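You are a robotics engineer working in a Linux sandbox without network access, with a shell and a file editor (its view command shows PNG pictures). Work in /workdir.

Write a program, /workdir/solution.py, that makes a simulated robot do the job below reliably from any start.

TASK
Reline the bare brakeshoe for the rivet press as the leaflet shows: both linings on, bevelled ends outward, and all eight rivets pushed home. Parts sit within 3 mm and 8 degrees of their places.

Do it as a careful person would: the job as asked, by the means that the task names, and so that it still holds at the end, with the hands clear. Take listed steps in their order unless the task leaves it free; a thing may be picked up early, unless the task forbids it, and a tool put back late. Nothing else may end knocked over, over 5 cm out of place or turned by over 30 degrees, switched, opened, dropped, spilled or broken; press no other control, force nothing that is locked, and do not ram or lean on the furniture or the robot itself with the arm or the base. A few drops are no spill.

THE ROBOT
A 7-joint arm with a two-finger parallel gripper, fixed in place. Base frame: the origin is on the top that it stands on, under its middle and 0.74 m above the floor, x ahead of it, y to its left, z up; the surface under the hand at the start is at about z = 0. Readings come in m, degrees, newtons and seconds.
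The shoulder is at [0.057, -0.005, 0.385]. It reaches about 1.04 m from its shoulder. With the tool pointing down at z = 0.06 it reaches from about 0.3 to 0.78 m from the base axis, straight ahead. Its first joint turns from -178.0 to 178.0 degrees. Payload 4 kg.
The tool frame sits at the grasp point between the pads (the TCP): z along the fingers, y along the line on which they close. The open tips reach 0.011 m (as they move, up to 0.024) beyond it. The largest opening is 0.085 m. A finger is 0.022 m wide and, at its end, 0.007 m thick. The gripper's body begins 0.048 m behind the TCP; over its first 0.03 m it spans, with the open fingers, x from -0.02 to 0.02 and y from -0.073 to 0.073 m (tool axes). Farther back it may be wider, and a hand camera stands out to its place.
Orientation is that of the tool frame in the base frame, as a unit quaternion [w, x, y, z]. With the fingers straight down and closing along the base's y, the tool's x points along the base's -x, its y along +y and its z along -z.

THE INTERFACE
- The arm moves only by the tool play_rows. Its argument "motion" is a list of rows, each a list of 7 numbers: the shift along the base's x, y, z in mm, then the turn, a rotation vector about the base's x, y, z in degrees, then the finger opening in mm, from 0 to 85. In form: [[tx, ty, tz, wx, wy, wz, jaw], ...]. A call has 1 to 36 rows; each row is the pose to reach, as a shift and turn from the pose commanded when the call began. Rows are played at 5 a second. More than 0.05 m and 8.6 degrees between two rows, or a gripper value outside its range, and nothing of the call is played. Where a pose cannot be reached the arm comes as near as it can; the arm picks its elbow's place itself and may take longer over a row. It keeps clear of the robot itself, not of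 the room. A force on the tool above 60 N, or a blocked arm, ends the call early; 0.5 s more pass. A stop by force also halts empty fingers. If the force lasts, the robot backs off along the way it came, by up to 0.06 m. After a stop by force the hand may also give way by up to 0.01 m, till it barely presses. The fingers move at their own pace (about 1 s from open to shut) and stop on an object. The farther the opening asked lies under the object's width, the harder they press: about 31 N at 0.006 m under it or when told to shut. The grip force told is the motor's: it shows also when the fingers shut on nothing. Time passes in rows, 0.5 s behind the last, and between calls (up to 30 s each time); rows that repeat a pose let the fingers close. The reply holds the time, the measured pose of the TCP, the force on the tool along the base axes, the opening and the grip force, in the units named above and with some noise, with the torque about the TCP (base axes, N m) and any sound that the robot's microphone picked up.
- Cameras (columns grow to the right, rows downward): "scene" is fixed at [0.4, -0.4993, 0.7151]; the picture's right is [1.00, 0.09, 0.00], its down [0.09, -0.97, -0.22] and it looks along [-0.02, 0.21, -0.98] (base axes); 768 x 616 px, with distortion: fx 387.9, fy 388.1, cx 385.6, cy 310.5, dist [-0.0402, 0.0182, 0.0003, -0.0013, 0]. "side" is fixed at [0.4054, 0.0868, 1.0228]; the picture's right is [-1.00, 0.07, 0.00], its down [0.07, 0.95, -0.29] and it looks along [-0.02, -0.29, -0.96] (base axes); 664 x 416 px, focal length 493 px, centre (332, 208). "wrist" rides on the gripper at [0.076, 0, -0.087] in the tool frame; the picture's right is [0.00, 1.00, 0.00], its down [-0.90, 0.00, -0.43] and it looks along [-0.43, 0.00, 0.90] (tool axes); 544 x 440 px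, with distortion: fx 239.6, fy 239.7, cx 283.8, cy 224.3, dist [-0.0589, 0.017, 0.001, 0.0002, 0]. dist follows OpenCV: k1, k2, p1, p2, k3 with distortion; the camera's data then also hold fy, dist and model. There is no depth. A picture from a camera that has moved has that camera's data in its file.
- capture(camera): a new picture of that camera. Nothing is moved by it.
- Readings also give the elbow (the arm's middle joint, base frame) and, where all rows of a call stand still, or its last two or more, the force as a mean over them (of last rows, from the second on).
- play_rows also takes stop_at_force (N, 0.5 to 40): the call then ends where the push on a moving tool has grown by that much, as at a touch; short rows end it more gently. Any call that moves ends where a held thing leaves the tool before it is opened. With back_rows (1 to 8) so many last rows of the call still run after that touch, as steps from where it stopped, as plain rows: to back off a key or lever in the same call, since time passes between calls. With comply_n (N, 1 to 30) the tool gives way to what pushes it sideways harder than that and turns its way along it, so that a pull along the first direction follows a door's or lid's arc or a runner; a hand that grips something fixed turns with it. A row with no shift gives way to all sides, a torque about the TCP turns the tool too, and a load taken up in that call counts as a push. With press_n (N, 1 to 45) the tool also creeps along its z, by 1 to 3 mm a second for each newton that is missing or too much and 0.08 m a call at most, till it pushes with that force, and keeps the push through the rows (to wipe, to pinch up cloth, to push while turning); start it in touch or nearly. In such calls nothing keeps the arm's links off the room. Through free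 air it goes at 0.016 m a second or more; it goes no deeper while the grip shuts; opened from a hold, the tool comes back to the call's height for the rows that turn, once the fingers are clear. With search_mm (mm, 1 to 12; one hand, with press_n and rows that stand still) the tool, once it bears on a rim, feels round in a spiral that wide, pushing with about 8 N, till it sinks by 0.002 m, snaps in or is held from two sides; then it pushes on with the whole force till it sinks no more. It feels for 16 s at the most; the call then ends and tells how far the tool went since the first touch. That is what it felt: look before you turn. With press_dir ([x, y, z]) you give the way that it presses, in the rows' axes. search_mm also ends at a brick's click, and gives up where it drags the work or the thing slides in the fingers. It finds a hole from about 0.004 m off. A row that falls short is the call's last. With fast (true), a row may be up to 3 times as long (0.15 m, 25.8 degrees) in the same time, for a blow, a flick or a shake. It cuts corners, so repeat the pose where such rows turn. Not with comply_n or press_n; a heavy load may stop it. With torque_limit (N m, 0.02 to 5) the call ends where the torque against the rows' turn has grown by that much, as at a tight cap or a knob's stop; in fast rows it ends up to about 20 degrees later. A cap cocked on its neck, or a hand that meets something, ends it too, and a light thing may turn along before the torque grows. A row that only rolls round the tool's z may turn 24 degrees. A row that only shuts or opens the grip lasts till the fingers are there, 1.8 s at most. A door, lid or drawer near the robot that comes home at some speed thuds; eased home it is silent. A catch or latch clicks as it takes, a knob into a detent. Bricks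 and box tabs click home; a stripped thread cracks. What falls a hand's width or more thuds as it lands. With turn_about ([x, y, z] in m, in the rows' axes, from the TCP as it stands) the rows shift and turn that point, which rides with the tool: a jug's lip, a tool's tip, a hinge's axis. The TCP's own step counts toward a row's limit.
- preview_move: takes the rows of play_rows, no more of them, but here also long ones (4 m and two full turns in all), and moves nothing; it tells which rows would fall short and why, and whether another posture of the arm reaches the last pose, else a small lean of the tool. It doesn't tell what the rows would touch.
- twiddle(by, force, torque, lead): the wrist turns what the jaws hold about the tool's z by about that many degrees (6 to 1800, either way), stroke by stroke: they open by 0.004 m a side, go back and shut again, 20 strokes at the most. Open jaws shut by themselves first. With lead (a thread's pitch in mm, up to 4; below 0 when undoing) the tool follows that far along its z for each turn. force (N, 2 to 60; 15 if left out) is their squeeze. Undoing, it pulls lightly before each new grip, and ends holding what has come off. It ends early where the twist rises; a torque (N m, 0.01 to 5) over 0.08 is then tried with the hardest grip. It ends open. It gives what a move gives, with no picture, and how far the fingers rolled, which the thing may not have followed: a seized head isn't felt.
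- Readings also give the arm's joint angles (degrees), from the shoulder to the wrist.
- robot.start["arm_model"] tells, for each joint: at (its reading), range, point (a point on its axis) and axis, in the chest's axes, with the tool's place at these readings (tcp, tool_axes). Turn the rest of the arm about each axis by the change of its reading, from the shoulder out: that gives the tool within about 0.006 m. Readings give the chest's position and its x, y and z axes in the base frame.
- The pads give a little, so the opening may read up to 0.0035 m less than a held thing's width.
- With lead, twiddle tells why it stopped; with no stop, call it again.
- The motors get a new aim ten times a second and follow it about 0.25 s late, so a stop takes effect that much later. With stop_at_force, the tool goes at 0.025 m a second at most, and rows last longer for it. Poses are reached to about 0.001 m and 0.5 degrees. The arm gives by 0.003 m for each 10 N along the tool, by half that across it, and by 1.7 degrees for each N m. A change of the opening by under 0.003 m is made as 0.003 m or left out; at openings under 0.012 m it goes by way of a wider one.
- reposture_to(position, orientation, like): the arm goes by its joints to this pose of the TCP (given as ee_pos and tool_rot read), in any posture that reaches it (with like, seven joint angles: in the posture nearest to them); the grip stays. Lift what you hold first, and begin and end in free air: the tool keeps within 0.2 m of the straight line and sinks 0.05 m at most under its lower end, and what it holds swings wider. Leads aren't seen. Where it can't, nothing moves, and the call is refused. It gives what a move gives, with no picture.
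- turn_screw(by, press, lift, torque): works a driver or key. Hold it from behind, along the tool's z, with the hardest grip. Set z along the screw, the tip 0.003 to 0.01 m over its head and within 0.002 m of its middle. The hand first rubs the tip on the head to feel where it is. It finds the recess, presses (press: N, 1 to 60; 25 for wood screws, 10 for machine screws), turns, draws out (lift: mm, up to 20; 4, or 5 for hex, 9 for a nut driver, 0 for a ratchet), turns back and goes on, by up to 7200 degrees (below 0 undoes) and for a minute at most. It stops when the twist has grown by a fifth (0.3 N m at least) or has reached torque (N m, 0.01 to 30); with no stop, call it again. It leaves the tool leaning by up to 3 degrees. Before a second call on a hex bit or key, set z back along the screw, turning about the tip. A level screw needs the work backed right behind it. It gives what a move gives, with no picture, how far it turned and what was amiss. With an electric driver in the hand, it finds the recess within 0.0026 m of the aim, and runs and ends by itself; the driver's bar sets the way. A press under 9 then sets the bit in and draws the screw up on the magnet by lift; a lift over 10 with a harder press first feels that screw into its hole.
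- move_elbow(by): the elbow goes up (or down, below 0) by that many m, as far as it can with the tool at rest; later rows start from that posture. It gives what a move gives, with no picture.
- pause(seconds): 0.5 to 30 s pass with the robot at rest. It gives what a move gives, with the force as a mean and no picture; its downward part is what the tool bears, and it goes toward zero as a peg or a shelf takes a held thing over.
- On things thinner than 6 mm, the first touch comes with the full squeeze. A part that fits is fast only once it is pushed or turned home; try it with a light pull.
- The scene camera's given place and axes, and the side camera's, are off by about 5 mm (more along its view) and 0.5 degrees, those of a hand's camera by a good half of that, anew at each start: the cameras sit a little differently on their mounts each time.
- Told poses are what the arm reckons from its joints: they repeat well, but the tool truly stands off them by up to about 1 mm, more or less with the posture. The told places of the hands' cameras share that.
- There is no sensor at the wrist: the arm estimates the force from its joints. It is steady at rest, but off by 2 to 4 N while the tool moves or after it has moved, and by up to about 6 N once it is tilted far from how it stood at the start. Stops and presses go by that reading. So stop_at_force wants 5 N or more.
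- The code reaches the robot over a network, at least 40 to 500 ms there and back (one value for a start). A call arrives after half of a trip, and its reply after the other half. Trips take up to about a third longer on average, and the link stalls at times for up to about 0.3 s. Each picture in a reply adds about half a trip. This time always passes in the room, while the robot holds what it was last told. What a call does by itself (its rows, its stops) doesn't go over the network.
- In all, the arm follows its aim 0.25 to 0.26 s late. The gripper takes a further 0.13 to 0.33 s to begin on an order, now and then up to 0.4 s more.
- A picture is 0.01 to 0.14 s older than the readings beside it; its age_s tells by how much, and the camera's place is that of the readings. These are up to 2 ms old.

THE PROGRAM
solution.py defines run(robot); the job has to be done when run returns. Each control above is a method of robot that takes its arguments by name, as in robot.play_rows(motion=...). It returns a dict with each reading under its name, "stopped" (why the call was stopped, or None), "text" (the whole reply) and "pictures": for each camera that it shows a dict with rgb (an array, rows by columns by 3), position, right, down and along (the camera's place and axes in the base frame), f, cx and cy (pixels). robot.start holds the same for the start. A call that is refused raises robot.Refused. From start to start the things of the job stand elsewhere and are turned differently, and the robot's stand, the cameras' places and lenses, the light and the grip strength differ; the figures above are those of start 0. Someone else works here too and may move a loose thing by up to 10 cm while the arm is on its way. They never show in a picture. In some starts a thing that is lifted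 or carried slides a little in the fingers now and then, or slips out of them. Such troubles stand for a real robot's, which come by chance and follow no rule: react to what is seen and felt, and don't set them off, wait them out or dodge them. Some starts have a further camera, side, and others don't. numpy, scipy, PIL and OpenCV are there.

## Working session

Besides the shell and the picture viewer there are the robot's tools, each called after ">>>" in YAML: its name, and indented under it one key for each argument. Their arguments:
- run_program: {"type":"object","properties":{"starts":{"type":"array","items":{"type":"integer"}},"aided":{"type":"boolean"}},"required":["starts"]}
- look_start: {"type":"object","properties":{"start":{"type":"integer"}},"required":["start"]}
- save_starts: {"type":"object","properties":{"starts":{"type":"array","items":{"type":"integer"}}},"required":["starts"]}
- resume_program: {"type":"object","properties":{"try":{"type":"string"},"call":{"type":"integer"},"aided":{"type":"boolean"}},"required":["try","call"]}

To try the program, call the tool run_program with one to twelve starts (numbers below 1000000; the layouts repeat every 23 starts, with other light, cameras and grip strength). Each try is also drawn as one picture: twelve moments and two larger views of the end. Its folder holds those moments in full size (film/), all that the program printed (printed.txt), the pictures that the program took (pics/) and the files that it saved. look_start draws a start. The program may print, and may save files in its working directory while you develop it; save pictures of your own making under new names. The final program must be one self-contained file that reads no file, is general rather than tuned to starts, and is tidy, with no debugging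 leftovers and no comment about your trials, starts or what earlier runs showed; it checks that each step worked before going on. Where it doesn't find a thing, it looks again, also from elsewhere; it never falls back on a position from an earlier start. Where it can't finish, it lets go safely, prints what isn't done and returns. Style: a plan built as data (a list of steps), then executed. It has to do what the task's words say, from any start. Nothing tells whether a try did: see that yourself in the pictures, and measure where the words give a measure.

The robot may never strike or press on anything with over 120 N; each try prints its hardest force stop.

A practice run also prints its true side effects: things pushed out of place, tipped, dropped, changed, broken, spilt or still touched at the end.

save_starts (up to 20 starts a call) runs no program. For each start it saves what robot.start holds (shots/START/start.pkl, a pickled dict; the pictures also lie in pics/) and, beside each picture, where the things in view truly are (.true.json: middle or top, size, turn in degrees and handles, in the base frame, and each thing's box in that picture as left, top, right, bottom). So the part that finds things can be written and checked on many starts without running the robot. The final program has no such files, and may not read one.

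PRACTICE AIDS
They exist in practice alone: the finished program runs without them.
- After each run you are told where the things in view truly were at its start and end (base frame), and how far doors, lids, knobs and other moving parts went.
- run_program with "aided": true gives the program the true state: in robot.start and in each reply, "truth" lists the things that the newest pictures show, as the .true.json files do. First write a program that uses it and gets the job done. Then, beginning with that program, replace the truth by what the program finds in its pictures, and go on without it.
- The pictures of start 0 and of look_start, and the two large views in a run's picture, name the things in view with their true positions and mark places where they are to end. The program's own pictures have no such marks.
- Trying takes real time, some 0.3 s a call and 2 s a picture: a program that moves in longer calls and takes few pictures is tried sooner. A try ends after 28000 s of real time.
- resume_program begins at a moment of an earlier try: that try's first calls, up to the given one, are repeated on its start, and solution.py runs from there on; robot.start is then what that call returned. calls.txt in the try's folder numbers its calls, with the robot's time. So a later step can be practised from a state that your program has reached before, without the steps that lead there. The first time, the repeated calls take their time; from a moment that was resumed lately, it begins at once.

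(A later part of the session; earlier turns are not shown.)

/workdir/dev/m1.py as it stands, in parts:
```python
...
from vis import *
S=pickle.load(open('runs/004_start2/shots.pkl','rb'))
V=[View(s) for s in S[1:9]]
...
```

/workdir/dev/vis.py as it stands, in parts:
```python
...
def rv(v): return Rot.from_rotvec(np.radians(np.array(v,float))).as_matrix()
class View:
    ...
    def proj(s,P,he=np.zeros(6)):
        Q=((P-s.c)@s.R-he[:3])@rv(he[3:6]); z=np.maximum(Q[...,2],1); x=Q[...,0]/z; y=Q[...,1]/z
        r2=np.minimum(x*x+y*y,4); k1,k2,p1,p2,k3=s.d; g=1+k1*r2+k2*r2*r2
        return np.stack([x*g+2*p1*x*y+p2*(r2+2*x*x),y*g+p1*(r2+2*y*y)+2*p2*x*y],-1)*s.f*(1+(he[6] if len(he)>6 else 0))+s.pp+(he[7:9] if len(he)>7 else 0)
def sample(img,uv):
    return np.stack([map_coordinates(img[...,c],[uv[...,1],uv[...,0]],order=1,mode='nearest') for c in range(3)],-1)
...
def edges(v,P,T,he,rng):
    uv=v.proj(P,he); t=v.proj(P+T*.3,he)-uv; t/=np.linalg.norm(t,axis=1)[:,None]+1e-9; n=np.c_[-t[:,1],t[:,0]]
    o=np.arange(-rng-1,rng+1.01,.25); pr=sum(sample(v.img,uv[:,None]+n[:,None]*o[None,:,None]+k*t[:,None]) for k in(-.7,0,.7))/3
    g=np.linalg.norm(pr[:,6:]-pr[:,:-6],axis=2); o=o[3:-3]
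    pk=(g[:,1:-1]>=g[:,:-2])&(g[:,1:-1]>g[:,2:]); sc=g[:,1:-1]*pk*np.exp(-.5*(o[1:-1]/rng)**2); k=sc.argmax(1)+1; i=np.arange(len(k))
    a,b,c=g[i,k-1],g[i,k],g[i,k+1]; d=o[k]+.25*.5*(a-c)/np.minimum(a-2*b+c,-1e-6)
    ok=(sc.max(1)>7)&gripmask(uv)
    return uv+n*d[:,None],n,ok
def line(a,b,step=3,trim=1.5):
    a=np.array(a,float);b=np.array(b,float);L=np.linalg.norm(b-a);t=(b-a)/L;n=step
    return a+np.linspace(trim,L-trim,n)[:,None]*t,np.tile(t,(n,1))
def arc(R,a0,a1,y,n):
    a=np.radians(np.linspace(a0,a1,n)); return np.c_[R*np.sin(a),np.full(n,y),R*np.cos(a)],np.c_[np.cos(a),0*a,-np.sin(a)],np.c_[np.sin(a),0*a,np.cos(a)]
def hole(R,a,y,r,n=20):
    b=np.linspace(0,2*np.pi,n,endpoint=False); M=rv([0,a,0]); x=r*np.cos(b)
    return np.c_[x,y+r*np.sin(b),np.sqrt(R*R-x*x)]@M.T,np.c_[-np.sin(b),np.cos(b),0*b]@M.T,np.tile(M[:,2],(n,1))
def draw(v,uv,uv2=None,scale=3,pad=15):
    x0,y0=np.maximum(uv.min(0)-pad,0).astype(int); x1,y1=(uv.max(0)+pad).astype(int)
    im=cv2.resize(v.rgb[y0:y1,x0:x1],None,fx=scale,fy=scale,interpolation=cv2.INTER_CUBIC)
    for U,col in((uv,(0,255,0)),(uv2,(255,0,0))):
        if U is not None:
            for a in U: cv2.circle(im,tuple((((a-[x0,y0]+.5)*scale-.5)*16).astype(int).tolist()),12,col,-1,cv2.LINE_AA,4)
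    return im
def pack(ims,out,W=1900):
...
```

View /workdir/view/a.png

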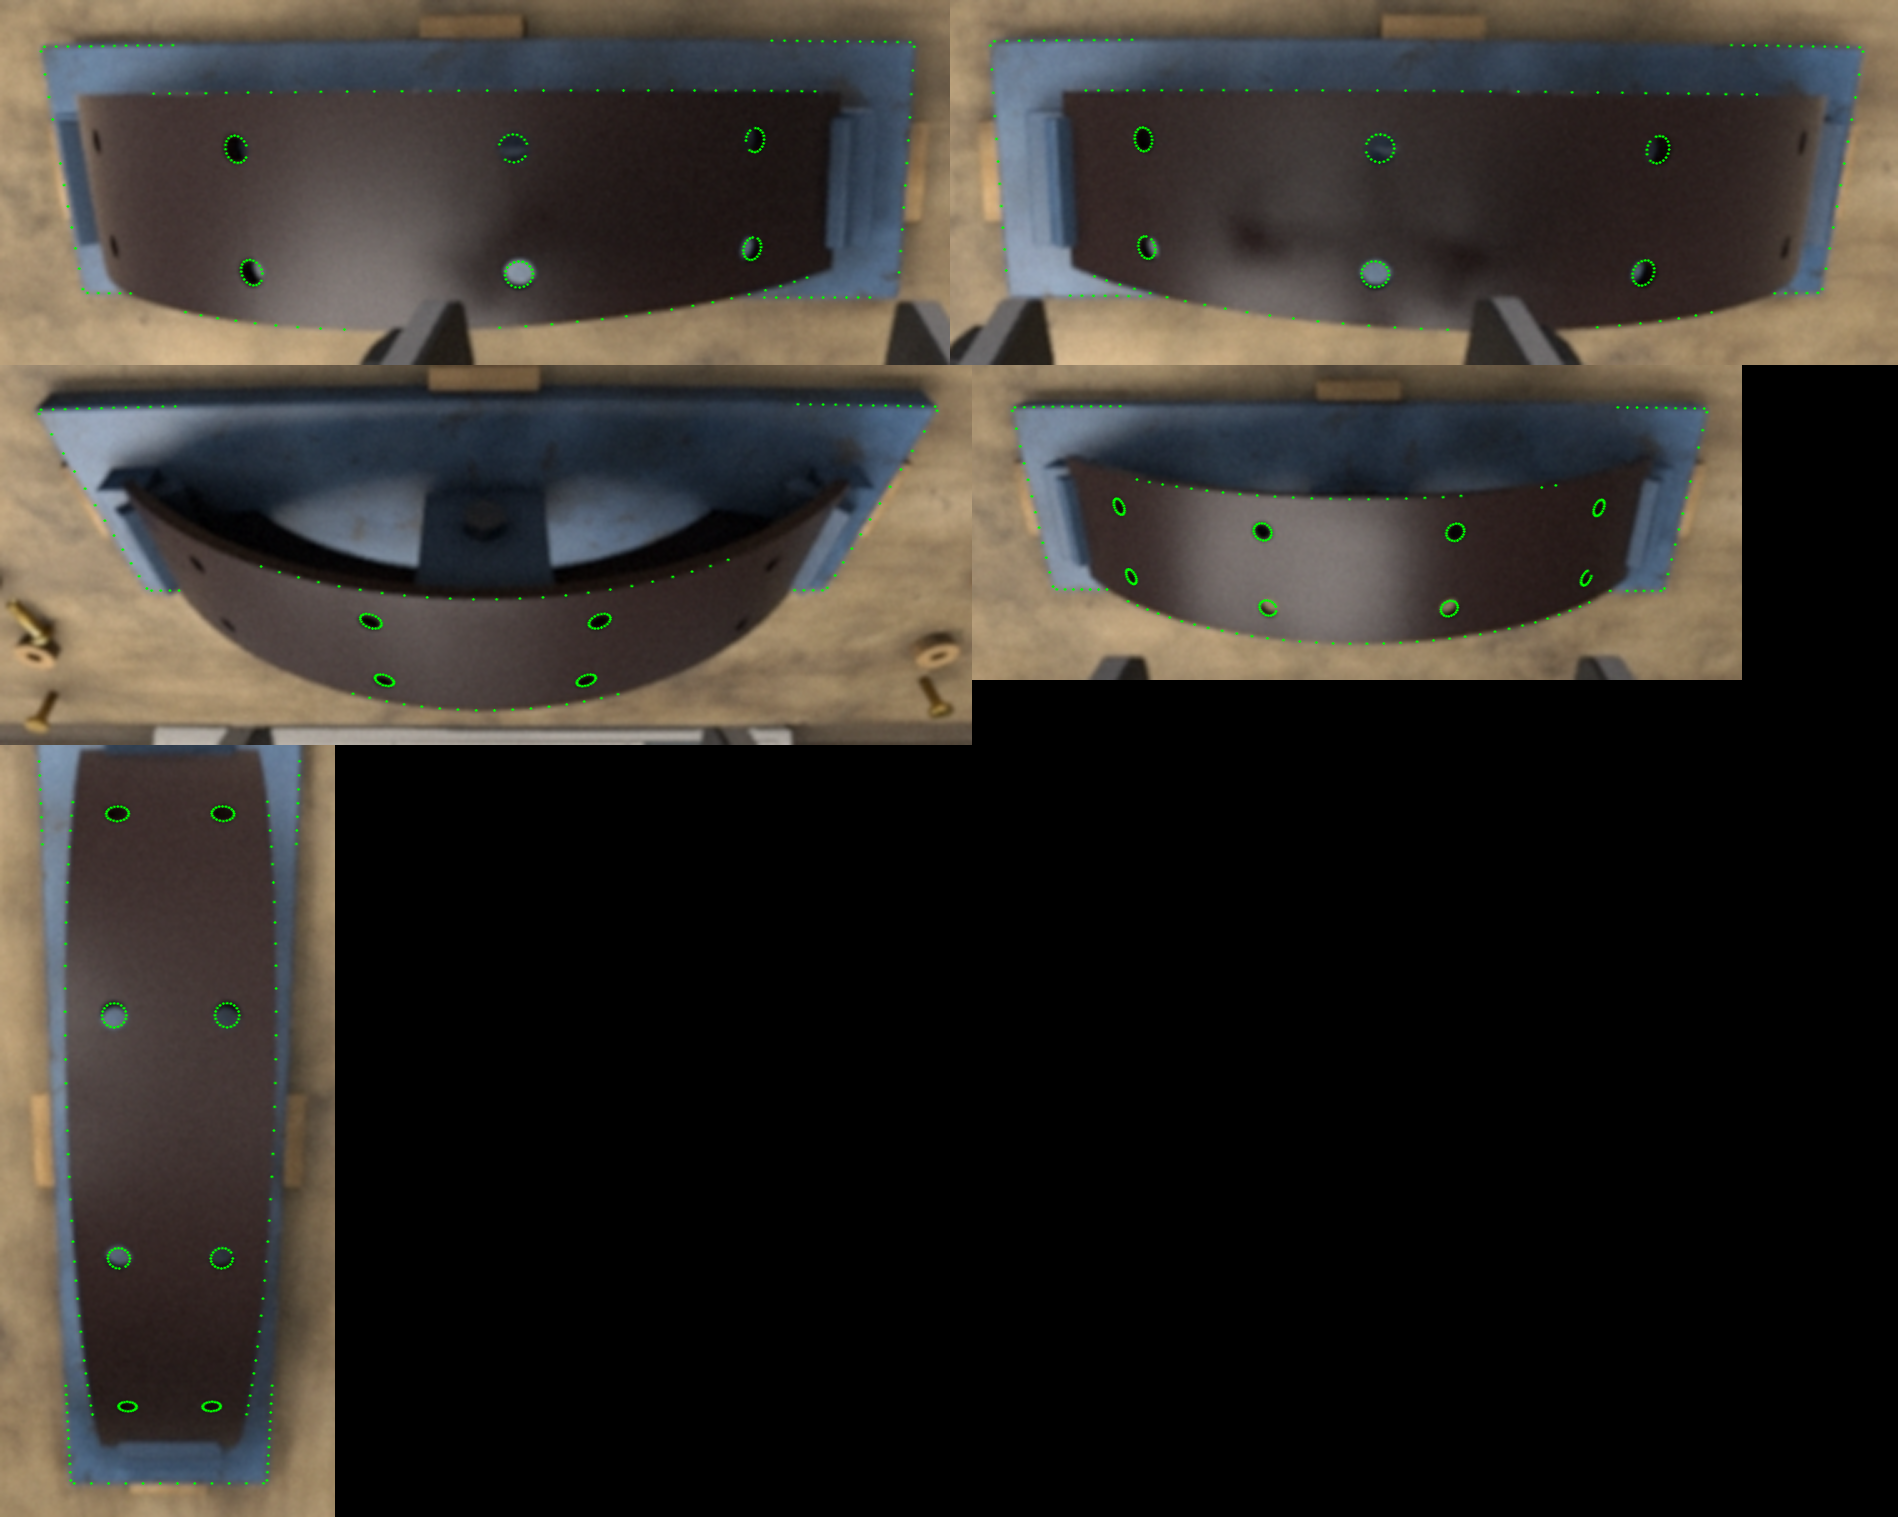

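```bash
cd /workdir; rm -f view/a.png; cat > dev/m2.py <<'E'
import sys; sys.path.insert(0,'dev')
from vis import *
S=pickle.load(open('runs/004_start2/shots.pkl','rb'))
V=[View(s) for s in S[1:-1]]
he=np.array([-1.1,-1.56,0.3,-0.48,-0.0,-0.28,0,-.5,-.5])
# shape: Ro, a_sq, a_bev, a_knee, tb, ha, hy, hr, w, t
names='Ro asq abev aknee tb ha hy hr w t cb r2'.split()
sh=np.array([173,22,23,18,3,11,15,6.5,28,8,4,3.3])
def model(sh):
    Ro,asq,ab,ak,tb,ha,hy,hr,w,t,cb,r2=sh; E=[]; Ri=Ro-t
    pt=lambda R,a,y:np.array([R*np.sin(np.radians(a)),y,R*np.cos(np.radians(a))])
    for s in(-1,1):
        for sy in(-1,1):
            E.append((*hole(Ro,s*ha,sy*hy,hr),np.full(20,.4)))
            E.append((*hole(Ro-cb,s*ha,sy*hy,r2),np.full(20,.88)))
        E.append((*arc(Ro,-asq+1,ak-1,s*w,30),np.full(30,.3)))
        E.append((*line(pt(Ro,ak,s*w),pt(Ri+tb,ab,s*w),6),np.tile(pt(1,ab+20,0),(6,1)),np.full(6,.1)))
        a=arc(Ri,-asq+1,ab-1,s*w,30); E.append((a[0],a[1],np.tile([0,s,0],(30,1)),np.full(30,.4)))
        E.append((*line(pt(Ro,-asq,s*w),pt(Ri,-asq,s*w),4),np.tile([0,s,0],(4,1)),np.full(4,.4)))
    E.append((*line(pt(Ro,-asq,-w),pt(Ro,-asq,w),15),np.tile(pt(1,-asq,0),(15,1)),np.full(15,.3)))
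    E.append((*line(pt(Ri+tb,ab,-w),pt(Ri+tb,ab,w),15),np.tile(pt(1,ab+20,0),(15,1)),np.full(15,.1)))
    P,T,N,C=[np.concatenate(e) for e in zip(*E)]; return P-[0,0,Ro],T,N,C
use=[(i,[185,515,27.5],rv([0,0,14])@rv([0,-6,0])) for i in(8,9,10,11)]+[(i,[230,16,33],rv([0,0,-90])) for i in(14,16,17,18,19,20)]
x=np.r_[sh,np.zeros(6*len(use))]
def posed(x,k,m):
    i,p,M=use[k]; e=x[12+6*k:18+6*k]; M=rv(e[3:])@M
    return m[0]@M.T+p+e[:3],m[1]@M.T,m[2]@M.T,m[3]
for it,rng in enumerate((7,5,4,3,3,2,2,1.5,1.5)):
    m=model(x[:12]); obs=[]
    for k,u in enumerate(use):
        v=V[u[0]]; P,T,N,C=posed(x,k,m)
        q,n,ok=edges(v,P,T,he,rng); D=v.c-P; ok&=(D*N).sum(1)/np.linalg.norm(D,axis=1)>C; obs.append((q,n,ok))
    def res(x):
        m=model(x[:12]); return np.concatenate([((V[use[k][0]].proj(posed(x,k,m)[0][ok],he)-q[ok])*n[ok]).sum(1) for k,(q,n,ok) in enumerate(obs)]+[(x[:12]-sh)*(3 if it<2 else .01),x[12:]*.2])
    r=least_squares(res,x,loss='soft_l1',f_scale=rng/6,max_nfev=15); x=r.x
print(rng,np.median(abs(r.fun)),dict(zip(names,x.round(2).tolist())));print(x[12:].reshape(-1,6).round(2))
m=model(x[:12])
pack([draw(V[use[k][0]],V[use[k][0]].proj(posed(x,k,m)[0][obs[k][2]],he),None,2.5) for k in(1,5,2,3,7,8)],'view/a.png')
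E
python3 dev/m2.py
```

```text
1.5 0.12330426378900747 {'Ro': 176.56, 'asq': 21.79, 'abev': 22.39, 'aknee': 16.4, 'tb': 4.27, 'ha': 10.93, 'hy': 15.08, 'hr': 6.57, 'w': 28.32, 't': 9.93, 'cb': 7.29, 'r2': 3.03}
[[-0.77 -0.82 -0.01 -0.3   0.51  0.63]
 [-0.61 -1.11 -0.31  0.01  0.17  0.66]
 [-0.85 -1.16 -0.23 -0.1   0.13  0.64]
 [-1.03 -0.78 -0.09  0.06  0.04  0.59]
 [-0.49 -0.81 -0.01 -0.26  0.03  0.3 ]
 [-0.8  -1.25  0.1  -0.11 -0.17  0.14]
 [-0.22 -0.21  0.36  0.04 -0.11  0.09]
 [-0.32 -0.39  0.56 -0.    0.03  0.15]
 [-0.13 -0.25  0.69  0.12  0.14  0.09]
 [ 0.23 -0.65 -0.26  0.05 -0.04  0.14]]
```

View /workdir/view/a.png

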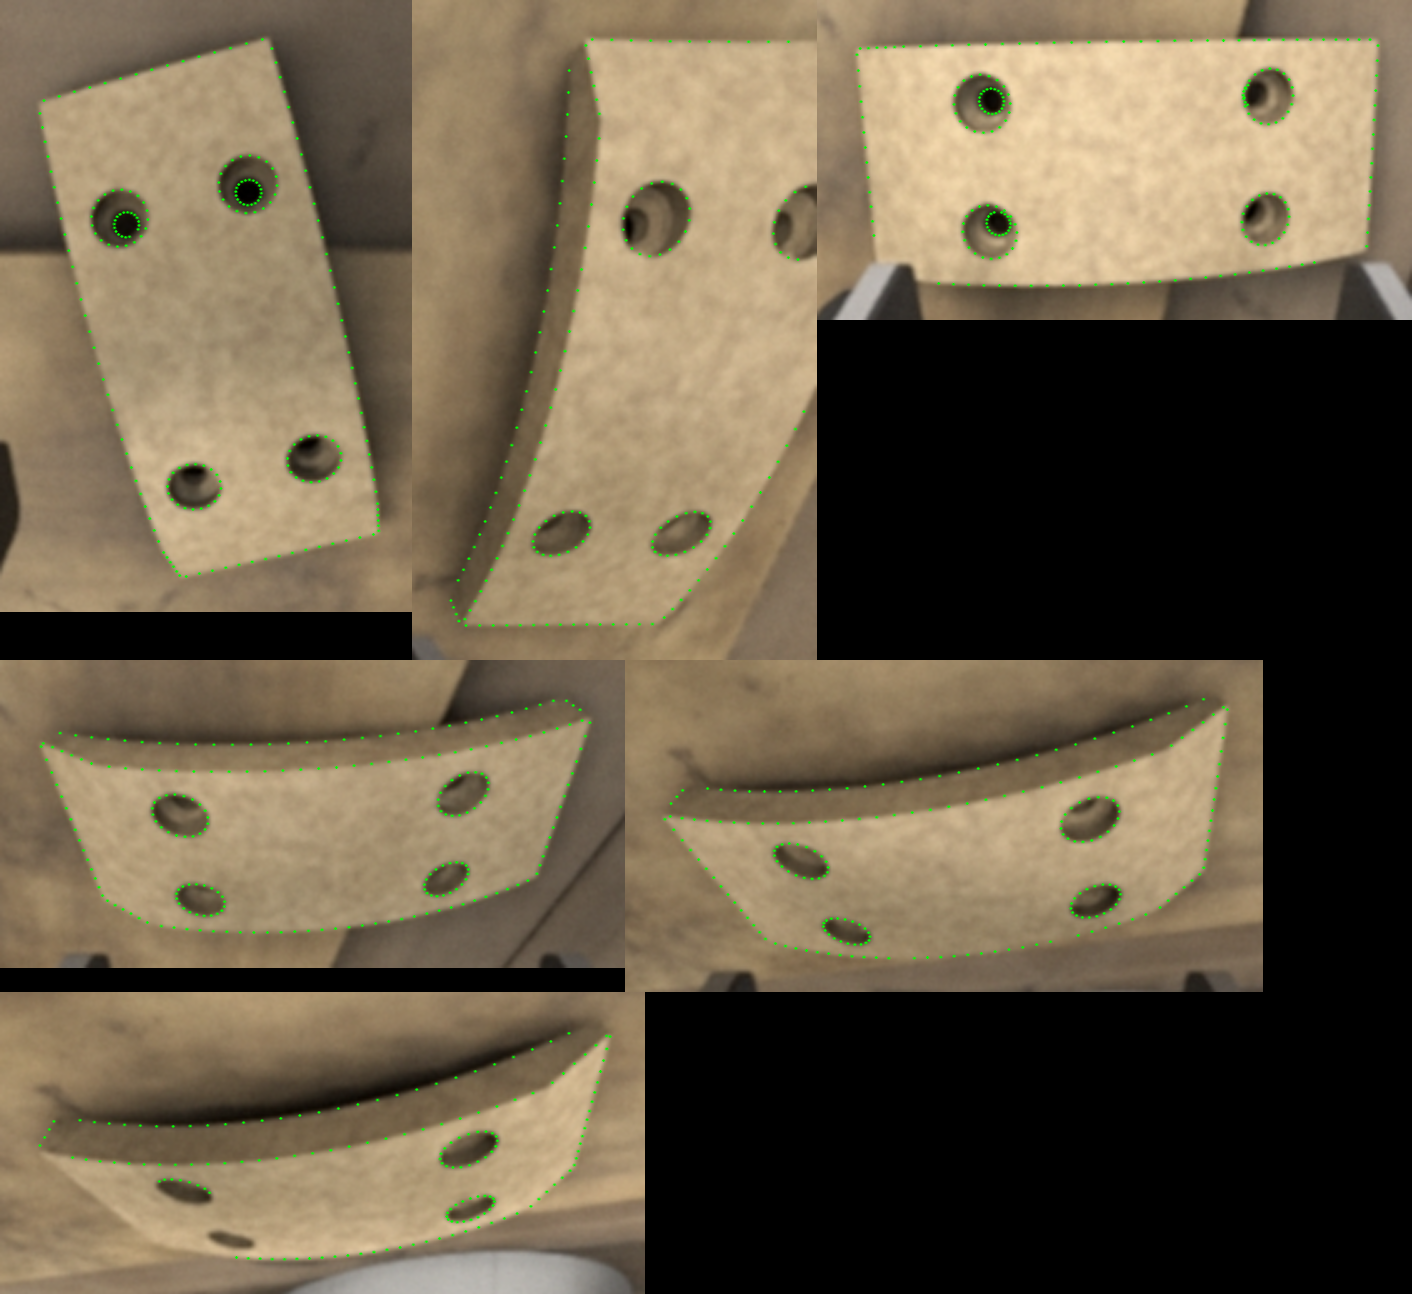

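```bash
cd /workdir; rm -f view/a.png; cat > dev/m3.py <<'E'
import sys; sys.path.insert(0,'dev')
from vis import *
S=pickle.load(open('runs/004_start2/shots.pkl','rb'))
V=[View(s) for s in S[1:-1]]
he=np.array([-1.1,-1.56,0.3,-0.48,-0.0,-0.28,0,-.5,-.5])
def crop(v,P,h=35,s=5):
    u=v.proj(np.array(P,float),he).astype(int); im=cv2.getRectSubPix(v.rgb,(2*h,2*h),(float(u[0]),float(u[1]))); return cv2.resize(im,None,fx=s,fy=s,interpolation=cv2.INTER_CUBIC)
ims=[crop(V[i],[337,55,17]) for i in(15,16,17)]+[crop(V[19],[309,-41,24],45,4),crop(V[11],[295,539,24])]
for i in(14,20,22,23,24): ims.append(cv2.resize(V[i].rgb[240:340,(150 if i==14 else 180 if i==20 else 240):][:,:90],None,fx=4,fy=4,interpolation=cv2.INTER_CUBIC))
pack(ims,'view/a.png')
# rings
for k,(x0,y0) in enumerate([(310,43),(310,-12),(365,43),(365,-12),(310,517),(310,572),(365,517),(365,572)]):
    x=np.array([x0,y0,21,9,3.3]); 
    def model(x):
        b=np.linspace(0,2*np.pi,24,endpoint=False); c=np.c_[np.cos(b),np.sin(b),0*b]; t=np.c_[-np.sin(b),np.cos(b),0*b]
        return np.vstack([x[:3]+c*x[3],x[:3]+c*x[4]]),np.vstack([t,t])
    vs=[V[i] for i in((14,15,16,20) if k<4 else (8,12,13,10))]
    g=np.mgrid[-15:16,-15:16].reshape(2,-1).T; sc=sum(sample(v.img,v.proj(np.c_[g+x[:2],np.full(len(g),21)],he)).sum(1) for v in vs); x[:2]+=g[sc.argmin()]
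    for rng in(3,2,2,1.5):
        obs=[edges(v,*model(x),he,rng) for v in vs]
        x=least_squares(lambda x:np.concatenate([((v.proj(model(x)[0][ok],he)-q[ok])*n[ok]).sum(1) for v,(q,n,ok) in zip(vs,obs)]),x,loss='soft_l1',f_scale=.4).x
    print(x.round(1),'local',round(280-x[1],1),round(x[0]-265,1))
E
python3 dev/m3.py
```

```text
[309.8  44.1  20.7   9.6   3.5] local 235.9 44.8
[310.1 -11.9  21.    9.6   3.6] local 291.9 45.1
[362.   44.3  20.5   9.7   3.4] local 235.7 97.0
[362.1 -11.7  20.7   9.6   3.5] local 291.7 97.1
[310.3 514.3  20.6   9.7   3.4] local -234.3 45.3
[310.1 570.5  20.6   9.8   3.3] local -290.5 45.1
[362.3 514.5  20.9   9.8   3.3] local -234.5 97.3
[362.1 570.6  20.8   9.7   3.4] local -290.6 97.1
```

View /workdir/view/a.png

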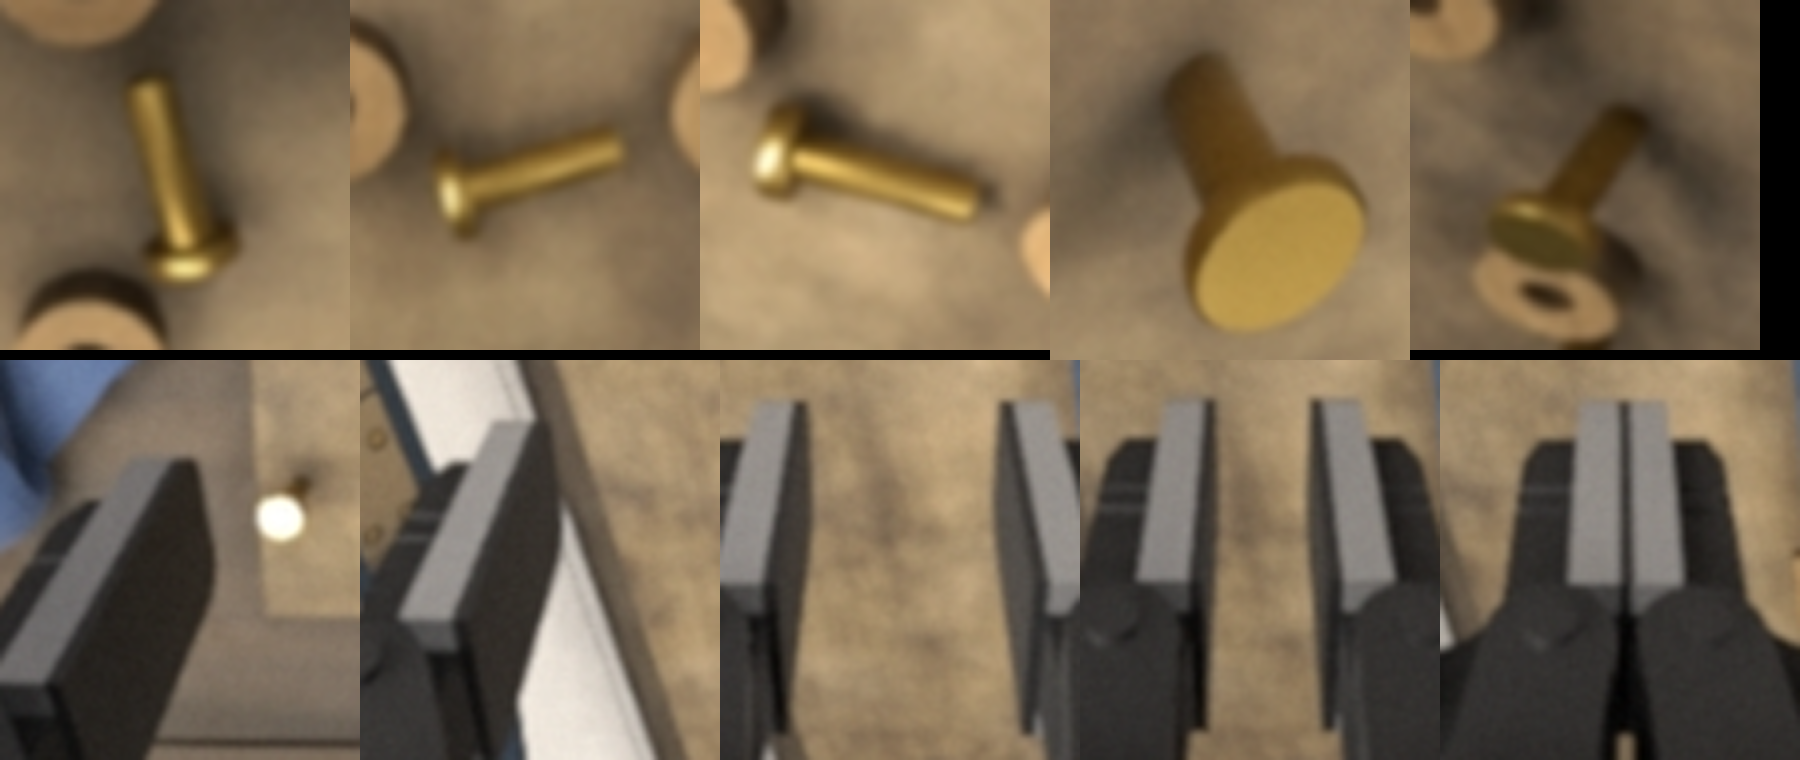

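```bash
cd /workdir; rm -f view/a.png; cat > dev/xlib.py <<'E'
import numpy as np, cv2, pickle, time
from scipy.spatial.transform import Rotation as Rot
np.set_printoptions(precision=2, suppress=True, linewidth=160)
def q2R(q): return Rot.from_quat([q[1],q[2],q[3],q[0]]).as_matrix()
def rv(v): return Rot.from_rotvec(np.radians(np.array(v,float))).as_matrix()
def unit(v): v=np.array(v,float); return v/np.linalg.norm(v)
def frame(z,x):
    z=unit(z); x=np.array(x,float); x=unit(x-z*(x@z)); return np.c_[x,np.cross(z,x),z]
def tip(g): return 24.4-57.15+np.sqrt(57.15**2-(g/2-5.7)**2)
Z=np.array([0,0,1.])
class Arm:
    def __init__(s,robot):
        s.r=robot; s.last=robot.start
        if 'ee_pos' not in s.last: s.last=robot.pause(seconds=.5)
        s.sync(); s.jaw=min(85.,s.last['finger_gap']*1000); s.shots=[]
        if s.last['gripper_force']>5: s.jaw=0.
    def sync(s):
        s.p=np.array(s.last['ee_pos'])*1000; s.R=q2R(s.last['tool_rot'])
    def rows(s,p,R,jaw,step=35,ang=7.5,hold=0):
        d=np.array(p)-s.p; w=np.degrees(Rot.from_matrix(R@s.R.T).as_rotvec())
        n=int(max(1,np.ceil(np.linalg.norm(d)/step),np.ceil(np.linalg.norm(w)/ang)))
        r=[[*(d*k/n),*(w*k/n),jaw] for k in range(1,n+1)]
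        return [[float(a) for a in x] for x in r+[r[-1]]*hold]
    def go(s,p=None,R=None,jaw=None,step=35,ang=7.5,hold=0,tag=None,**kw):
        p=s.p if p is None else np.array(p,float); R=s.R if R is None else R; jaw=s.jaw if jaw is None else jaw
        rows=s.rows(p,R,jaw,step,ang,hold)
        s.last=s.r.play_rows(motion=rows,**kw); s.p=p; s.R=R; s.jaw=jaw
        e=(np.array(s.last['ee_pos'])*1000-p)@R; ea=np.degrees(Rot.from_matrix(R.T@q2R(s.last['tool_rot'])).as_rotvec())
        if tag or s.last['stopped'] or np.linalg.norm(e)>2: print(tag,'t',s.last['t'],'err',e.round(1),ea.round(2),'F',(s.last['force']@R).round(1),'gap',s.last['finger_gap'],s.last['gripper_force'],'|',s.last['stopped'], s.extra())
        if s.last['stopped'] or 'press_n' in kw or 'comply_n' in kw or 'out of reach' in s.last['text']: s.sync()
        return s.last
    def extra(s):
        known=('t:','ee_pos','tool_rot','force:','moment','finger_gap','gripper_force','joint','elbow','chest','mean force')
        return [l for l in s.last['text'].split('\n') if not l.startswith(known)]
    def shot(s,tag='',cam='wrist'):
        r=s.r.capture(camera=cam); r={**s.last,**r}; r['tag']=tag; s.shots.append(r); return r
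    def near(s,name,p,cam='wrist'):
        r=s.shot(name,cam); T=[t for t in r['truth'] if name in t['name']]
        if T:
            t=min(T,key=lambda t:np.linalg.norm(np.array(t['centre'])*1000-p)); print('   truth',len(s.shots)-1,{k:v for k,v in t.items() if k not in('name','size')},'vs',p); return t
    def save(s,name='shots.pkl'):
        pickle.dump(s.shots,open(name,'wb'))
E
cat > dev/e2.py <<'E'
def run(robot):
    A=Arm(robot)
    C=np.array([265,279.5,94.5-165]); B=rv([0,0,-89.8])
    try:
        M=rv([0,0,14.6])@rv([0,-6,0]); L=np.array([184.2,514,27.3]); G=np.diag([-1,1,-1.])
        R=M@G; off=tip(56)-7.5
        A.go(L+[0,0,150],frame(-Z,[-.9,-.3,0]))
        print(A.last['joint angles'])
        A.go(L+M[:,2]*(off+40),R,jaw=72); A.shot()
        A.go(L+M[:,2]*off,step=10,tag='down'); A.go(jaw=45,hold=2,tag='grip'); A.near('brake lin',L)
        A.go(A.p+[0,0,130],tag='lift'); A.near('brake lin',A.p)
        T=B@rv([0,0,180])@rv([0,22.5,0]); P=C+T[:,2]*174; R=T@G
        for a in(120,30,-50): A.go([265,400,170],frame(-Z,rv([0,0,a])[:,0]))
        A.go(P+T[:,2]*(off+40),R); print(A.last['joint angles']);A.go(P+T[:,2]*(off+6),tag='over'); A.shot()
        A.go(P+T[:,2]*(off-3),step=1,stop_at_force=6,tag='set'); A.near('brake lin',P-T[:,2]*10.5)
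        A.go(hold=1,tag='still')
        A.go(jaw=66,hold=2,tag='open'); A.near('brake lin',P-T[:,2]*10.5)
        A.go(P+T[:,2]*(off-7),step=3,tag='deeper'); A.go(jaw=48,hold=2,tag='centre'); A.shot(); A.go(jaw=66,hold=2,tag='open')
        A.go(P+T[:,2]*(off+45),R); A.near('brake lin',P-T[:,2]*10.5)
        for rp,a,y in(([295,539],11.5,15),([395,530],33.5,-15)):
            A.go([*A.p[:2],170],jaw=24)
            A.go([*rp,150],frame(-Z,[1,-.3,0])); rp=np.array(rp)-[.2,.5]
            A.go([*rp,35+24+20]); A.shot()
            A.go([*rp,35+24.4-6],step=6,tag='down'); A.go(jaw=0,hold=2,tag='grip'); A.near('rivet',A.p)
            A.go([*rp,170],tag='lift'); A.near('rivet',A.p)
            T=B@rv([0,0,180])@rv([0,a,0]); n=T[:,2]; P=C+n*174+T[:,1]*y; R=frame(-n,[1,0,0])
            A.go(P+n*80,R); A.go(P+n*(24.4+17+3),tag='over'); A.near('rivet',P+n*14.5)
            for d in(4,8,10,12,14,16): A.go(P+n*(24.4+17-d),step=1,stop_at_force=10,tag='in%d'%d)
            A.near('rivet',P+n*(11.5-16))
            A.go(jaw=22,hold=1,tag='open'); A.go(P+n*55); A.near('rivet',P-n*11.5)
            A.go(P+n*35,jaw=0,hold=4)
            for d in(4,2,0,-2,-4,-6,-8): A.go(P+n*(24.1+d),step=1,hold=1,tag='push%d'%d)
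            A.go(P+n*55); A.go(jaw=40);A.near('rivet',P-n*11.5)
        A.go(A.p+[0,0,100])
    finally: A.save()
E
cat dev/xlib.py dev/e2.py > solution.py
```

```text
(no output)
```

>>> run_program:
  starts: [2]
  aided: true

```text
start 2: the program ran to its end; ended at 106 s after 92 calls; force stops 0; side effects: none; picture: runs/005_start2/film.png
truly, at the start (base frame, m): brake lining middle [0.185, 0.515, 0.017], turned 14.0 degrees; lining rivet middle [0.402, 0.624, 0.024], turned -171.0 degrees; lining rivet middle [0.295, 0.539, 0.024], turned 26.0 degrees; lining rivet middle [0.313, 0.592, 0.024], turned -179.0 degrees; lining rivet middle [0.395, 0.53, 0.024], turned -176.0 degrees; brake lining middle [0.23, 0.016, 0.023], turned -90.0 degrees; lining rivet middle [0.409, 0.025, 0.024], turned 31.0 degrees; lining rivet middle [0.309, -0.041, 0.024], turned -135.0 degrees; lining rivet middle [0.404, -0.067, 0.024], turned -178.0 degrees; lining rivet middle [0.337, 0.055, 0.017], turned -81.0 degrees; lining leaflet middle [0.559, 0.271, 0.133], turned -90.0 degrees; bare brakeshoe middle [0.265, 0.28, 0.054], turned -90.0 degrees; lining board middle [0.305, 0.28, 0.011], turned -90.0 degrees
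truly, at the end (base frame, m): brake lining middle [0.264, 0.343, 0.081], turned 90.0 degrees; lining rivet middle [0.402, 0.624, 0.024], turned -171.0 degrees; lining rivet middle [0.25, 0.312, 0.088], turned 31.0 degrees; lining rivet middle [0.313, 0.592, 0.024], turned -179.0 degrees; lining rivet middle [0.28, 0.369, 0.064], turned -172.0 degrees; brake lining middle [0.23, 0.016, 0.023], turned -90.0 degrees; lining rivet middle [0.409, 0.025, 0.024], turned 31.0 degrees; lining rivet middle [0.309, -0.041, 0.024], turned -134.0 degrees; lining rivet middle [0.404, -0.067, 0.024], turned -178.0 degrees; lining rivet middle [0.337, 0.055, 0.017], turned -81.0 degrees; bare brakeshoe middle [0.265, 0.28, 0.054], turned -90.0 degrees; lining board middle [0.305, 0.28, 0.011], turned -90.0 degrees; lining leaflet middle [0.559, 0.271, 0.133], turned -90.0 degrees
0.101]} vs [249.89 311.84  88.74]
down t 74.8 err [0.6 0.7 0.5] [ 0.02  0.11 -0.15] F [ 1.  -0.3 -0.7] gap 0.0239 0.1 | None []
grip t 76.6 err [0.6 0.7 0.3] [ 0.13  0.1  -0.15] F [ 1.1 -0.2 -0.8] gap 0.0125 36.7 | None []
   truth 16 {'centre': [0.395, 0.529, 0.024], 'yaw': -176.0, 'tilt': 3, 'foot_top_z': [0.012, 0.036]} vs [394.8 529.5  53.4]
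lift t 78.1 err [0.5 1.1 0.5] [ 0.03  0.23 -0.15] F [-0.6 -0.3  0.6] gap 0.0125 36.9 | None []
   truth 17 {'centre': [0.395, 0.53, 0.141], 'yaw': -176.0, 'tilt': 3, 'foot_top_z': [0.129, 0.152]} vs [394.8 529.5 170. ]
over t 80.8 err [0.1 0.2 1.1] [ 0.04 -0.    0.03] F [-0.4  0.7 -1.3] gap 0.0125 36.9 | None []
   truth 18 {'centre': [0.279, 0.384, 0.086], 'yaw': -162.0, 'tilt': 31, 'foot_top_z': [0.072, 0.1]} vs [279.64 383.59  86.69]
in4 t 83.1 err [-0.1  0.4  0.2] [0.04 0.11 0.07] F [ 0.8  0.1 -1.1] gap 0.0125 36.5 | None []
in8 t 84.5 err [-0.4  0.1  0.7] [ 0.04 -0.    0.03] F [ 0.7  0.4 -1.9] gap 0.0125 37.0 | None []
in10 t 85.6 err [0.2 0.4 0.3] [0.04 0.11 0.07] F [-0.3  0.3 -1.9] gap 0.0125 36.5 | None []
in12 t 86.6 err [ 0.4  0.4 -0.3] [0.04 0.11 0.07] F [ 1.1 -0.2 -3.9] gap 0.0125 37.2 | None []
in14 t 87.8 err [0.4 0.4 0.3] [-0.11  0.14 -0.04] F [ 1.   0.6 -1.9] gap 0.0125 36.7 | None []
in16 t 88.8 err [0.4 0.6 0.2] [0.04 0.11 0.07] F [ 0.9 -0.4 -2.8] gap 0.0125 36.7 | None []
   truth 19 {'centre': [0.28, 0.373, 0.071], 'yaw': -162.0, 'tilt': 31, 'foot_top_z': [0.057, 0.085]} vs [279.67 373.11  70.84]
open t 90.1 err [0.4 0.5 0.3] [0.04 0.11 0.07] F [ 0.  -0.8 -1.7] gap 0.0216 0.1 | None []
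   truth 20 {'centre': [0.28, 0.37, 0.064], 'yaw': -173.0, 'tilt': 34, 'foot_top_z': [0.051, 0.078]} vs [279.69 369.24  65.01]
push4 t 94.7 err [ 0.7 -0.2  1.1] [0.04 0.11 0.07] F [-1.1  1.  -1.3] gap 0.0 29.4 | None []
push2 t 95.9 err [ 0.2 -0.1  0.2] [0.04 0.11 0.07] F [-0.9  0.8 -0.8] gap 0.0 29.7 | None []
push0 t 97.1 err [ 0.1 -0.  -0.5] [0.04 0.11 0.07] F [-0.7  2.  -3.6] gap 0.0 29.7 | None []
push-2 t 98.5 err [ 0.1  0.  -2.5] [ 0.15  0.03 -0.08] F [-1.3  2.4 -8.3] gap 0.0 27.5 | None []
push-4 t 99.6 err [ 0.1  0.  -4.5] [0.25 0.11 0.07] F [ -0.9   2.3 -10.1] gap 0.0 26.8 | None []
push-6 t 100.8 err [ 0.1  0.1 -6.4] [0.25 0.11 0.07] F [ -0.6   3.6 -13.8] gap 0.0 26.6 | None []
push-8 t 102.2 err [ 0.1  0.1 -8.4] [ 0.26  0.03 -0.08] F [ -1.9   4.8 -17.6] gap 0.0 26.8 | None []
   truth 21 {'centre': [0.28, 0.369, 0.064], 'yaw': -172.0, 'tilt': 34, 'foot_top_z': [0.051, 0.078]} vs [279.69 369.24  65.01]
```

```bash
cd /workdir; D=$(ls -d runs/* | tail -1); cut -c1-330 $D/printed.txt
```

```text
[69.0, 44.5, -12.5, 86.2, 11.3, 50.9, 113.2]
down t 5.4 err [ 0.5 -0.5  0.2] [-0.05  0.1  -0.  ] F [ 0.5  1.4 -1.6] gap 0.0723 0.0 | None []
grip t 7.3 err [ 0.4 -0.4 -0.3] [-0.05  0.1  -0.  ] F [ 0.1  0.7 -1.9] gap 0.0559 36.4 | None []
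   truth 1 {'centre': [0.186, 0.514, 0.017], 'yaw': 14.0, 'tilt': 6, 'foot_top_z': [0.0, 0.034]} vs [184.2 514.   27.3]
lift t 8.8 err [ 0.  -0.2  0.2] [-0.07  0.21 -0.  ] F [1.5 0.8 2.7] gap 0.0559 37.1 | None []
   truth 2 {'centre': [0.186, 0.514, 0.146], 'yaw': 14.0, 'tilt': 5, 'foot_top_z': [0.129, 0.163]} vs [182.95 513.67 169.6 ]
[100.6, 65.6, 64.8, 90.8, -41.9, 76.3, -117.6]
over t 20.0 err [ 0.2 -0.7  0.4] [-0.11  0.09 -0.07] F [-0.2 -0.5 -1.5] gap 0.0559 36.6 | None []
set t 22.7 err [-0.4  0.2 -4.5] [-0.11  0.09 -0.07] F [ 0.6 -0.8 -3.4] gap 0.0559 36.9 | stopped in row 10: the force on the tool changed by as much as was asked; the commanded pose now lies on the row's line, as far along as the tool got ["stopped in row 10: the force on the tool changed by as much as was asked; the commanded p
   truth 4 {'centre': [0.265, 0.343, 0.081], 'yaw': 90.0, 'tilt': 23, 'foot_top_z': [0.045, 0.116]} vs [264.78 342.07  80.55]
still t 23.8 err [0. 0. 0.] [0. 0. 0.] F [ 0.7 -0.6 -3.2] gap 0.0559 36.7 | None []
open t 25.4 err [-0.  -0.   0.1] [0. 0. 0.] F [ 0.8 -0.8 -3. ] gap 0.0663 0.0 | None []
   truth 5 {'centre': [0.264, 0.343, 0.081], 'yaw': 90.0, 'tilt': 23, 'foot_top_z': [0.045, 0.116]} vs [264.78 342.07  80.55]
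deeper t 26.6 err [ 0.7 -0.5  0.5] [0. 0. 0.] F [ 1.1  0.  -3.4] gap 0.0663 0.1 | None []
centre t 28.4 err [ 0.8 -0.2  0.3] [-0.02  0.02  0.08] F [ 1.2 -0.3 -3. ] gap 0.0559 32.7 | None []
open t 30.1 err [ 0.7 -0.1  0.4] [-0.02  0.02  0.08] F [ 1.  -0.5 -2.9] gap 0.0655 0.0 | None []
   truth 7 {'centre': [0.265, 0.343, 0.081], 'yaw': 90.0, 'tilt': 23, 'foot_top_z': [0.045, 0.116]} vs [264.78 342.07  80.55]
down t 38.3 err [0.2 0.6 0.4] [0.24 0.08 0.21] F [ 0.  -0.3 -1. ] gap 0.0244 0.0 | None []
grip t 39.9 err [ 0.   0.4 -0.3] [0.24 0.08 0.21] F [ 0.8  0.1 -0.7] gap 0.0125 36.7 | None []
   truth 9 {'centre': [0.295, 0.539, 0.024], 'yaw': 26.0, 'tilt': 2, 'foot_top_z': [0.012, 0.036]} vs [294.8 538.5  53.4]
lift t 41.4 err [ 0.6  0.9 -0.1] [ 0.11 -0.02  0.21] F [0.2 0.2 0. ] gap 0.0125 37.0 | None []
   truth 10 {'centre': [0.295, 0.538, 0.14], 'yaw': 26.0, 'tilt': 2, 'foot_top_z': [0.128, 0.152]} vs [294.8 538.5 170. ]
over t 44.6 err [-0.   1.2  0.4] [-0.09  0.17  0.25] F [-0.3 -0.1 -2.3] gap 0.0125 36.9 | None []
   truth 11 {'centre': [0.25, 0.316, 0.114], 'yaw': 43.0, 'tilt': 10, 'foot_top_z': [0.101, 0.127]} vs [249.87 317.03 114.22]
in4 t 46.7 err [-0.1  0.5 -0.4] [-0.09  0.18  0.14] F [ 0.3  0.7 -2.4] gap 0.0125 36.4 | None []
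in8 t 48.1 err [-0.4  0.3 -0.5] [0.02 0.18 0.14] F [ 0.6 -0.2 -2.4] gap 0.0125 36.4 | None []
in10 t 49.3 err [-0.3  0.2 -0.4] [-0.09  0.18  0.14] F [ 0.1  0.9 -2.1] gap 0.0125 37.1 | None []
in12 t 50.2 err [0.2 0.2 0.3] [-0.09  0.18  0.14] F [ 0.4 -0.7 -2.7] gap 0.0125 37.3 | None []
in14 t 51.2 err [ 0.1  0.3 -0.1] [0.02 0.18 0.14] F [ 1.1 -1.6 -2.1] gap 0.0125 36.8 | None []
in16 t 52.2 err [ 0.1 -0.1  0.3] [-0.09  0.18  0.14] F [ 1.2 -0.5 -2.6] gap 0.0125 36.5 | None []
   truth 12 {'centre': [0.25, 0.313, 0.095], 'yaw': 43.0, 'tilt': 10, 'foot_top_z': [0.082, 0.108]} vs [249.88 313.24  95.6 ]
open t 53.7 err [ 0.1 -0.1  0.3] [-0.09  0.18  0.14] F [ 1.1 -0.5 -2.6] gap 0.0221 0.0 | None []
   truth 13 {'centre': [0.25, 0.313, 0.088], 'yaw': 31.0, 'tilt': 12, 'foot_top_z': [0.075, 0.101]} vs [249.89 311.84  88.74]
push4 t 58.3 err [0.1 0.2 0.3] [-0.09  0.17  0.25] F [ 0.3  0.  -1.2] gap 0.0 29.8 | None []
push2 t 59.7 err [-0.1  0.3 -0.2] [-0.09  0.17  0.25] F [ 0.3 -0.3 -1.2] gap 0.0 29.9 | None []
push0 t 60.9 err [-0.2 -0.2 -0.4] [0.02 0.17 0.25] F [ 1.1 -0.7 -3.7] gap 0.0 27.1 | None []
push-2 t 62.1 err [-0.2 -0.1 -2.4] [0.14 0.05 0.24] F [-0.4  0.1 -9.4] gap 0.0 26.8 | None []
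push-4 t 63.5 err [-0.2 -0.1 -4.4] [0.14 0.05 0.24] F [ -0.7   1.  -11.6] gap 0.0 27.3 | None []
push-6 t 64.7 err [-0.1 -0.1 -6.4] [0.25 0.05 0.24] F [ -0.6   1.5 -16.1] gap 0.0 26.4 | None []
push-8 t 65.8 err [-0.1 -0.1 -8.4] [ 0.25 -0.06  0.23] F [ -1.3   4.1 -23.3] gap 0.0 26.3 | None []
   truth 14 {'centre': [0.25, 0.313, 0.088], 'yaw': 30.0, 'tilt': 12, 'foot_top_z': [0.075, 0.101]} vs [249.89 311.84  88.74]
down t 74.8 err [0.6 0.7 0.5] [ 0.02  0.11 -0.15] F [ 1.  -0.3 -0.7] gap 0.0239 0.1 | None []
grip t 76.6 err [0.6 0.7 0.3] [ 0.13  0.1  -0.15] F [ 1.1 -0.2 -0.8] gap 0.0125 36.7 | None []
   truth 16 {'centre': [0.395, 0.529, 0.024], 'yaw': -176.0, 'tilt': 3, 'foot_top_z': [0.012, 0.036]} vs [394.8 529.5  53.4]
lift t 78.1 err [0.5 1.1 0.5] [ 0.03  0.23 -0.15] F [-0.6 -0.3  0.6] gap 0.0125 36.9 | None []
   truth 17 {'centre': [0.395, 0.53, 0.141], 'yaw': -176.0, 'tilt': 3, 'foot_top_z': [0.129, 0.152]} vs [394.8 529.5 170. ]
over t 80.8 err [0.1 0.2 1.1] [ 0.04 -0.    0.03] F [-0.4  0.7 -1.3] gap 0.0125 36.9 | None []
   truth 18 {'centre': [0.279, 0.384, 0.086], 'yaw': -162.0, 'tilt': 31, 'foot_top_z': [0.072, 0.1]} vs [279.64 383.59  86.69]
in4 t 83.1 err [-0.1  0.4  0.2] [0.04 0.11 0.07] F [ 0.8  0.1 -1.1] gap 0.0125 36.5 | None []
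in8 t 84.5 err [-0.4  0.1  0.7] [ 0.04 -0.    0.03] F [ 0.7  0.4 -1.9] gap 0.0125 37.0 | None []
in10 t 85.6 err [0.2 0.4 0.3] [0.04 0.11 0.07] F [-0.3  0.3 -1.9] gap 0.0125 36.5 | None []
in12 t 86.6 err [ 0.4  0.4 -0.3] [0.04 0.11 0.07] F [ 1.1 -0.2 -3.9] gap 0.0125 37.2 | None []
in14 t 87.8 err [0.4 0.4 0.3] [-0.11  0.14 -0.04] F [ 1.   0.6 -1.9] gap 0.0125 36.7 | None []
in16 t 88.8 err [0.4 0.6 0.2] [0.04 0.11 0.07] F [ 0.9 -0.4 -2.8] gap 0.0125 36.7 | None []
   truth 19 {'centre': [0.28, 0.373, 0.071], 'yaw': -162.0, 'tilt': 31, 'foot_top_z': [0.057, 0.085]} vs [279.67 373.11  70.84]
open t 90.1 err [0.4 0.5 0.3] [0.04 0.11 0.07] F [ 0.  -0.8 -1.7] gap 0.0216 0.1 | None []
   truth 20 {'centre': [0.28, 0.37, 0.064], 'yaw': -173.0, 'tilt': 34, 'foot_top_z': [0.051, 0.078]} vs [279.69 369.24  65.01]
push4 t 94.7 err [ 0.7 -0.2  1.1] [0.04 0.11 0.07] F [-1.1  1.  -1.3] gap 0.0 29.4 | None []
push2 t 95.9 err [ 0.2 -0.1  0.2] [0.04 0.11 0.07] F [-0.9  0.8 -0.8] gap 0.0 29.7 | None []
push0 t 97.1 err [ 0.1 -0.  -0.5] [0.04 0.11 0.07] F [-0.7  2.  -3.6] gap 0.0 29.7 | None []
push-2 t 98.5 err [ 0.1  0.  -2.5] [ 0.15  0.03 -0.08] F [-1.3  2.4 -8.3] gap 0.0 27.5 | None []
push-4 t 99.6 err [ 0.1  0.  -4.5] [0.25 0.11 0.07] F [ -0.9   2.3 -10.1] gap 0.0 26.8 | None []
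push-6 t 100.8 err [ 0.1  0.1 -6.4] [0.25 0.11 0.07] F [ -0.6   3.6 -13.8] gap 0.0 26.6 | None []
push-8 t 102.2 err [ 0.1  0.1 -8.4] [ 0.26  0.03 -0.08] F [ -1.9   4.8 -17.6] gap 0.0 26.8 | None []
   truth 21 {'centre': [0.28, 0.369, 0.064], 'yaw': -172.0, 'tilt': 34, 'foot_top_z': [0.051, 0.078]} vs [279.69 369.24  65.01]
```

```bash
cd /workdir; python3 - <<'E'
import sys; sys.path.insert(0,'dev')
from vis import *
S=pickle.load(open('runs/005_start2/shots.pkl','rb'))
im=lambda i:S[i]['pictures']['wrist']['rgb']
pack([im(i)[100:400,130:440] for i in(2,3,7,13,14,21)]+[cv2.resize(im(i)[190:330,220:345],None,fx=2.5,fy=2.5,interpolation=cv2.INTER_CUBIC) for i in(8,9,10,11,12,18)],'view/a.png')
E
```

```text
(no output)
```

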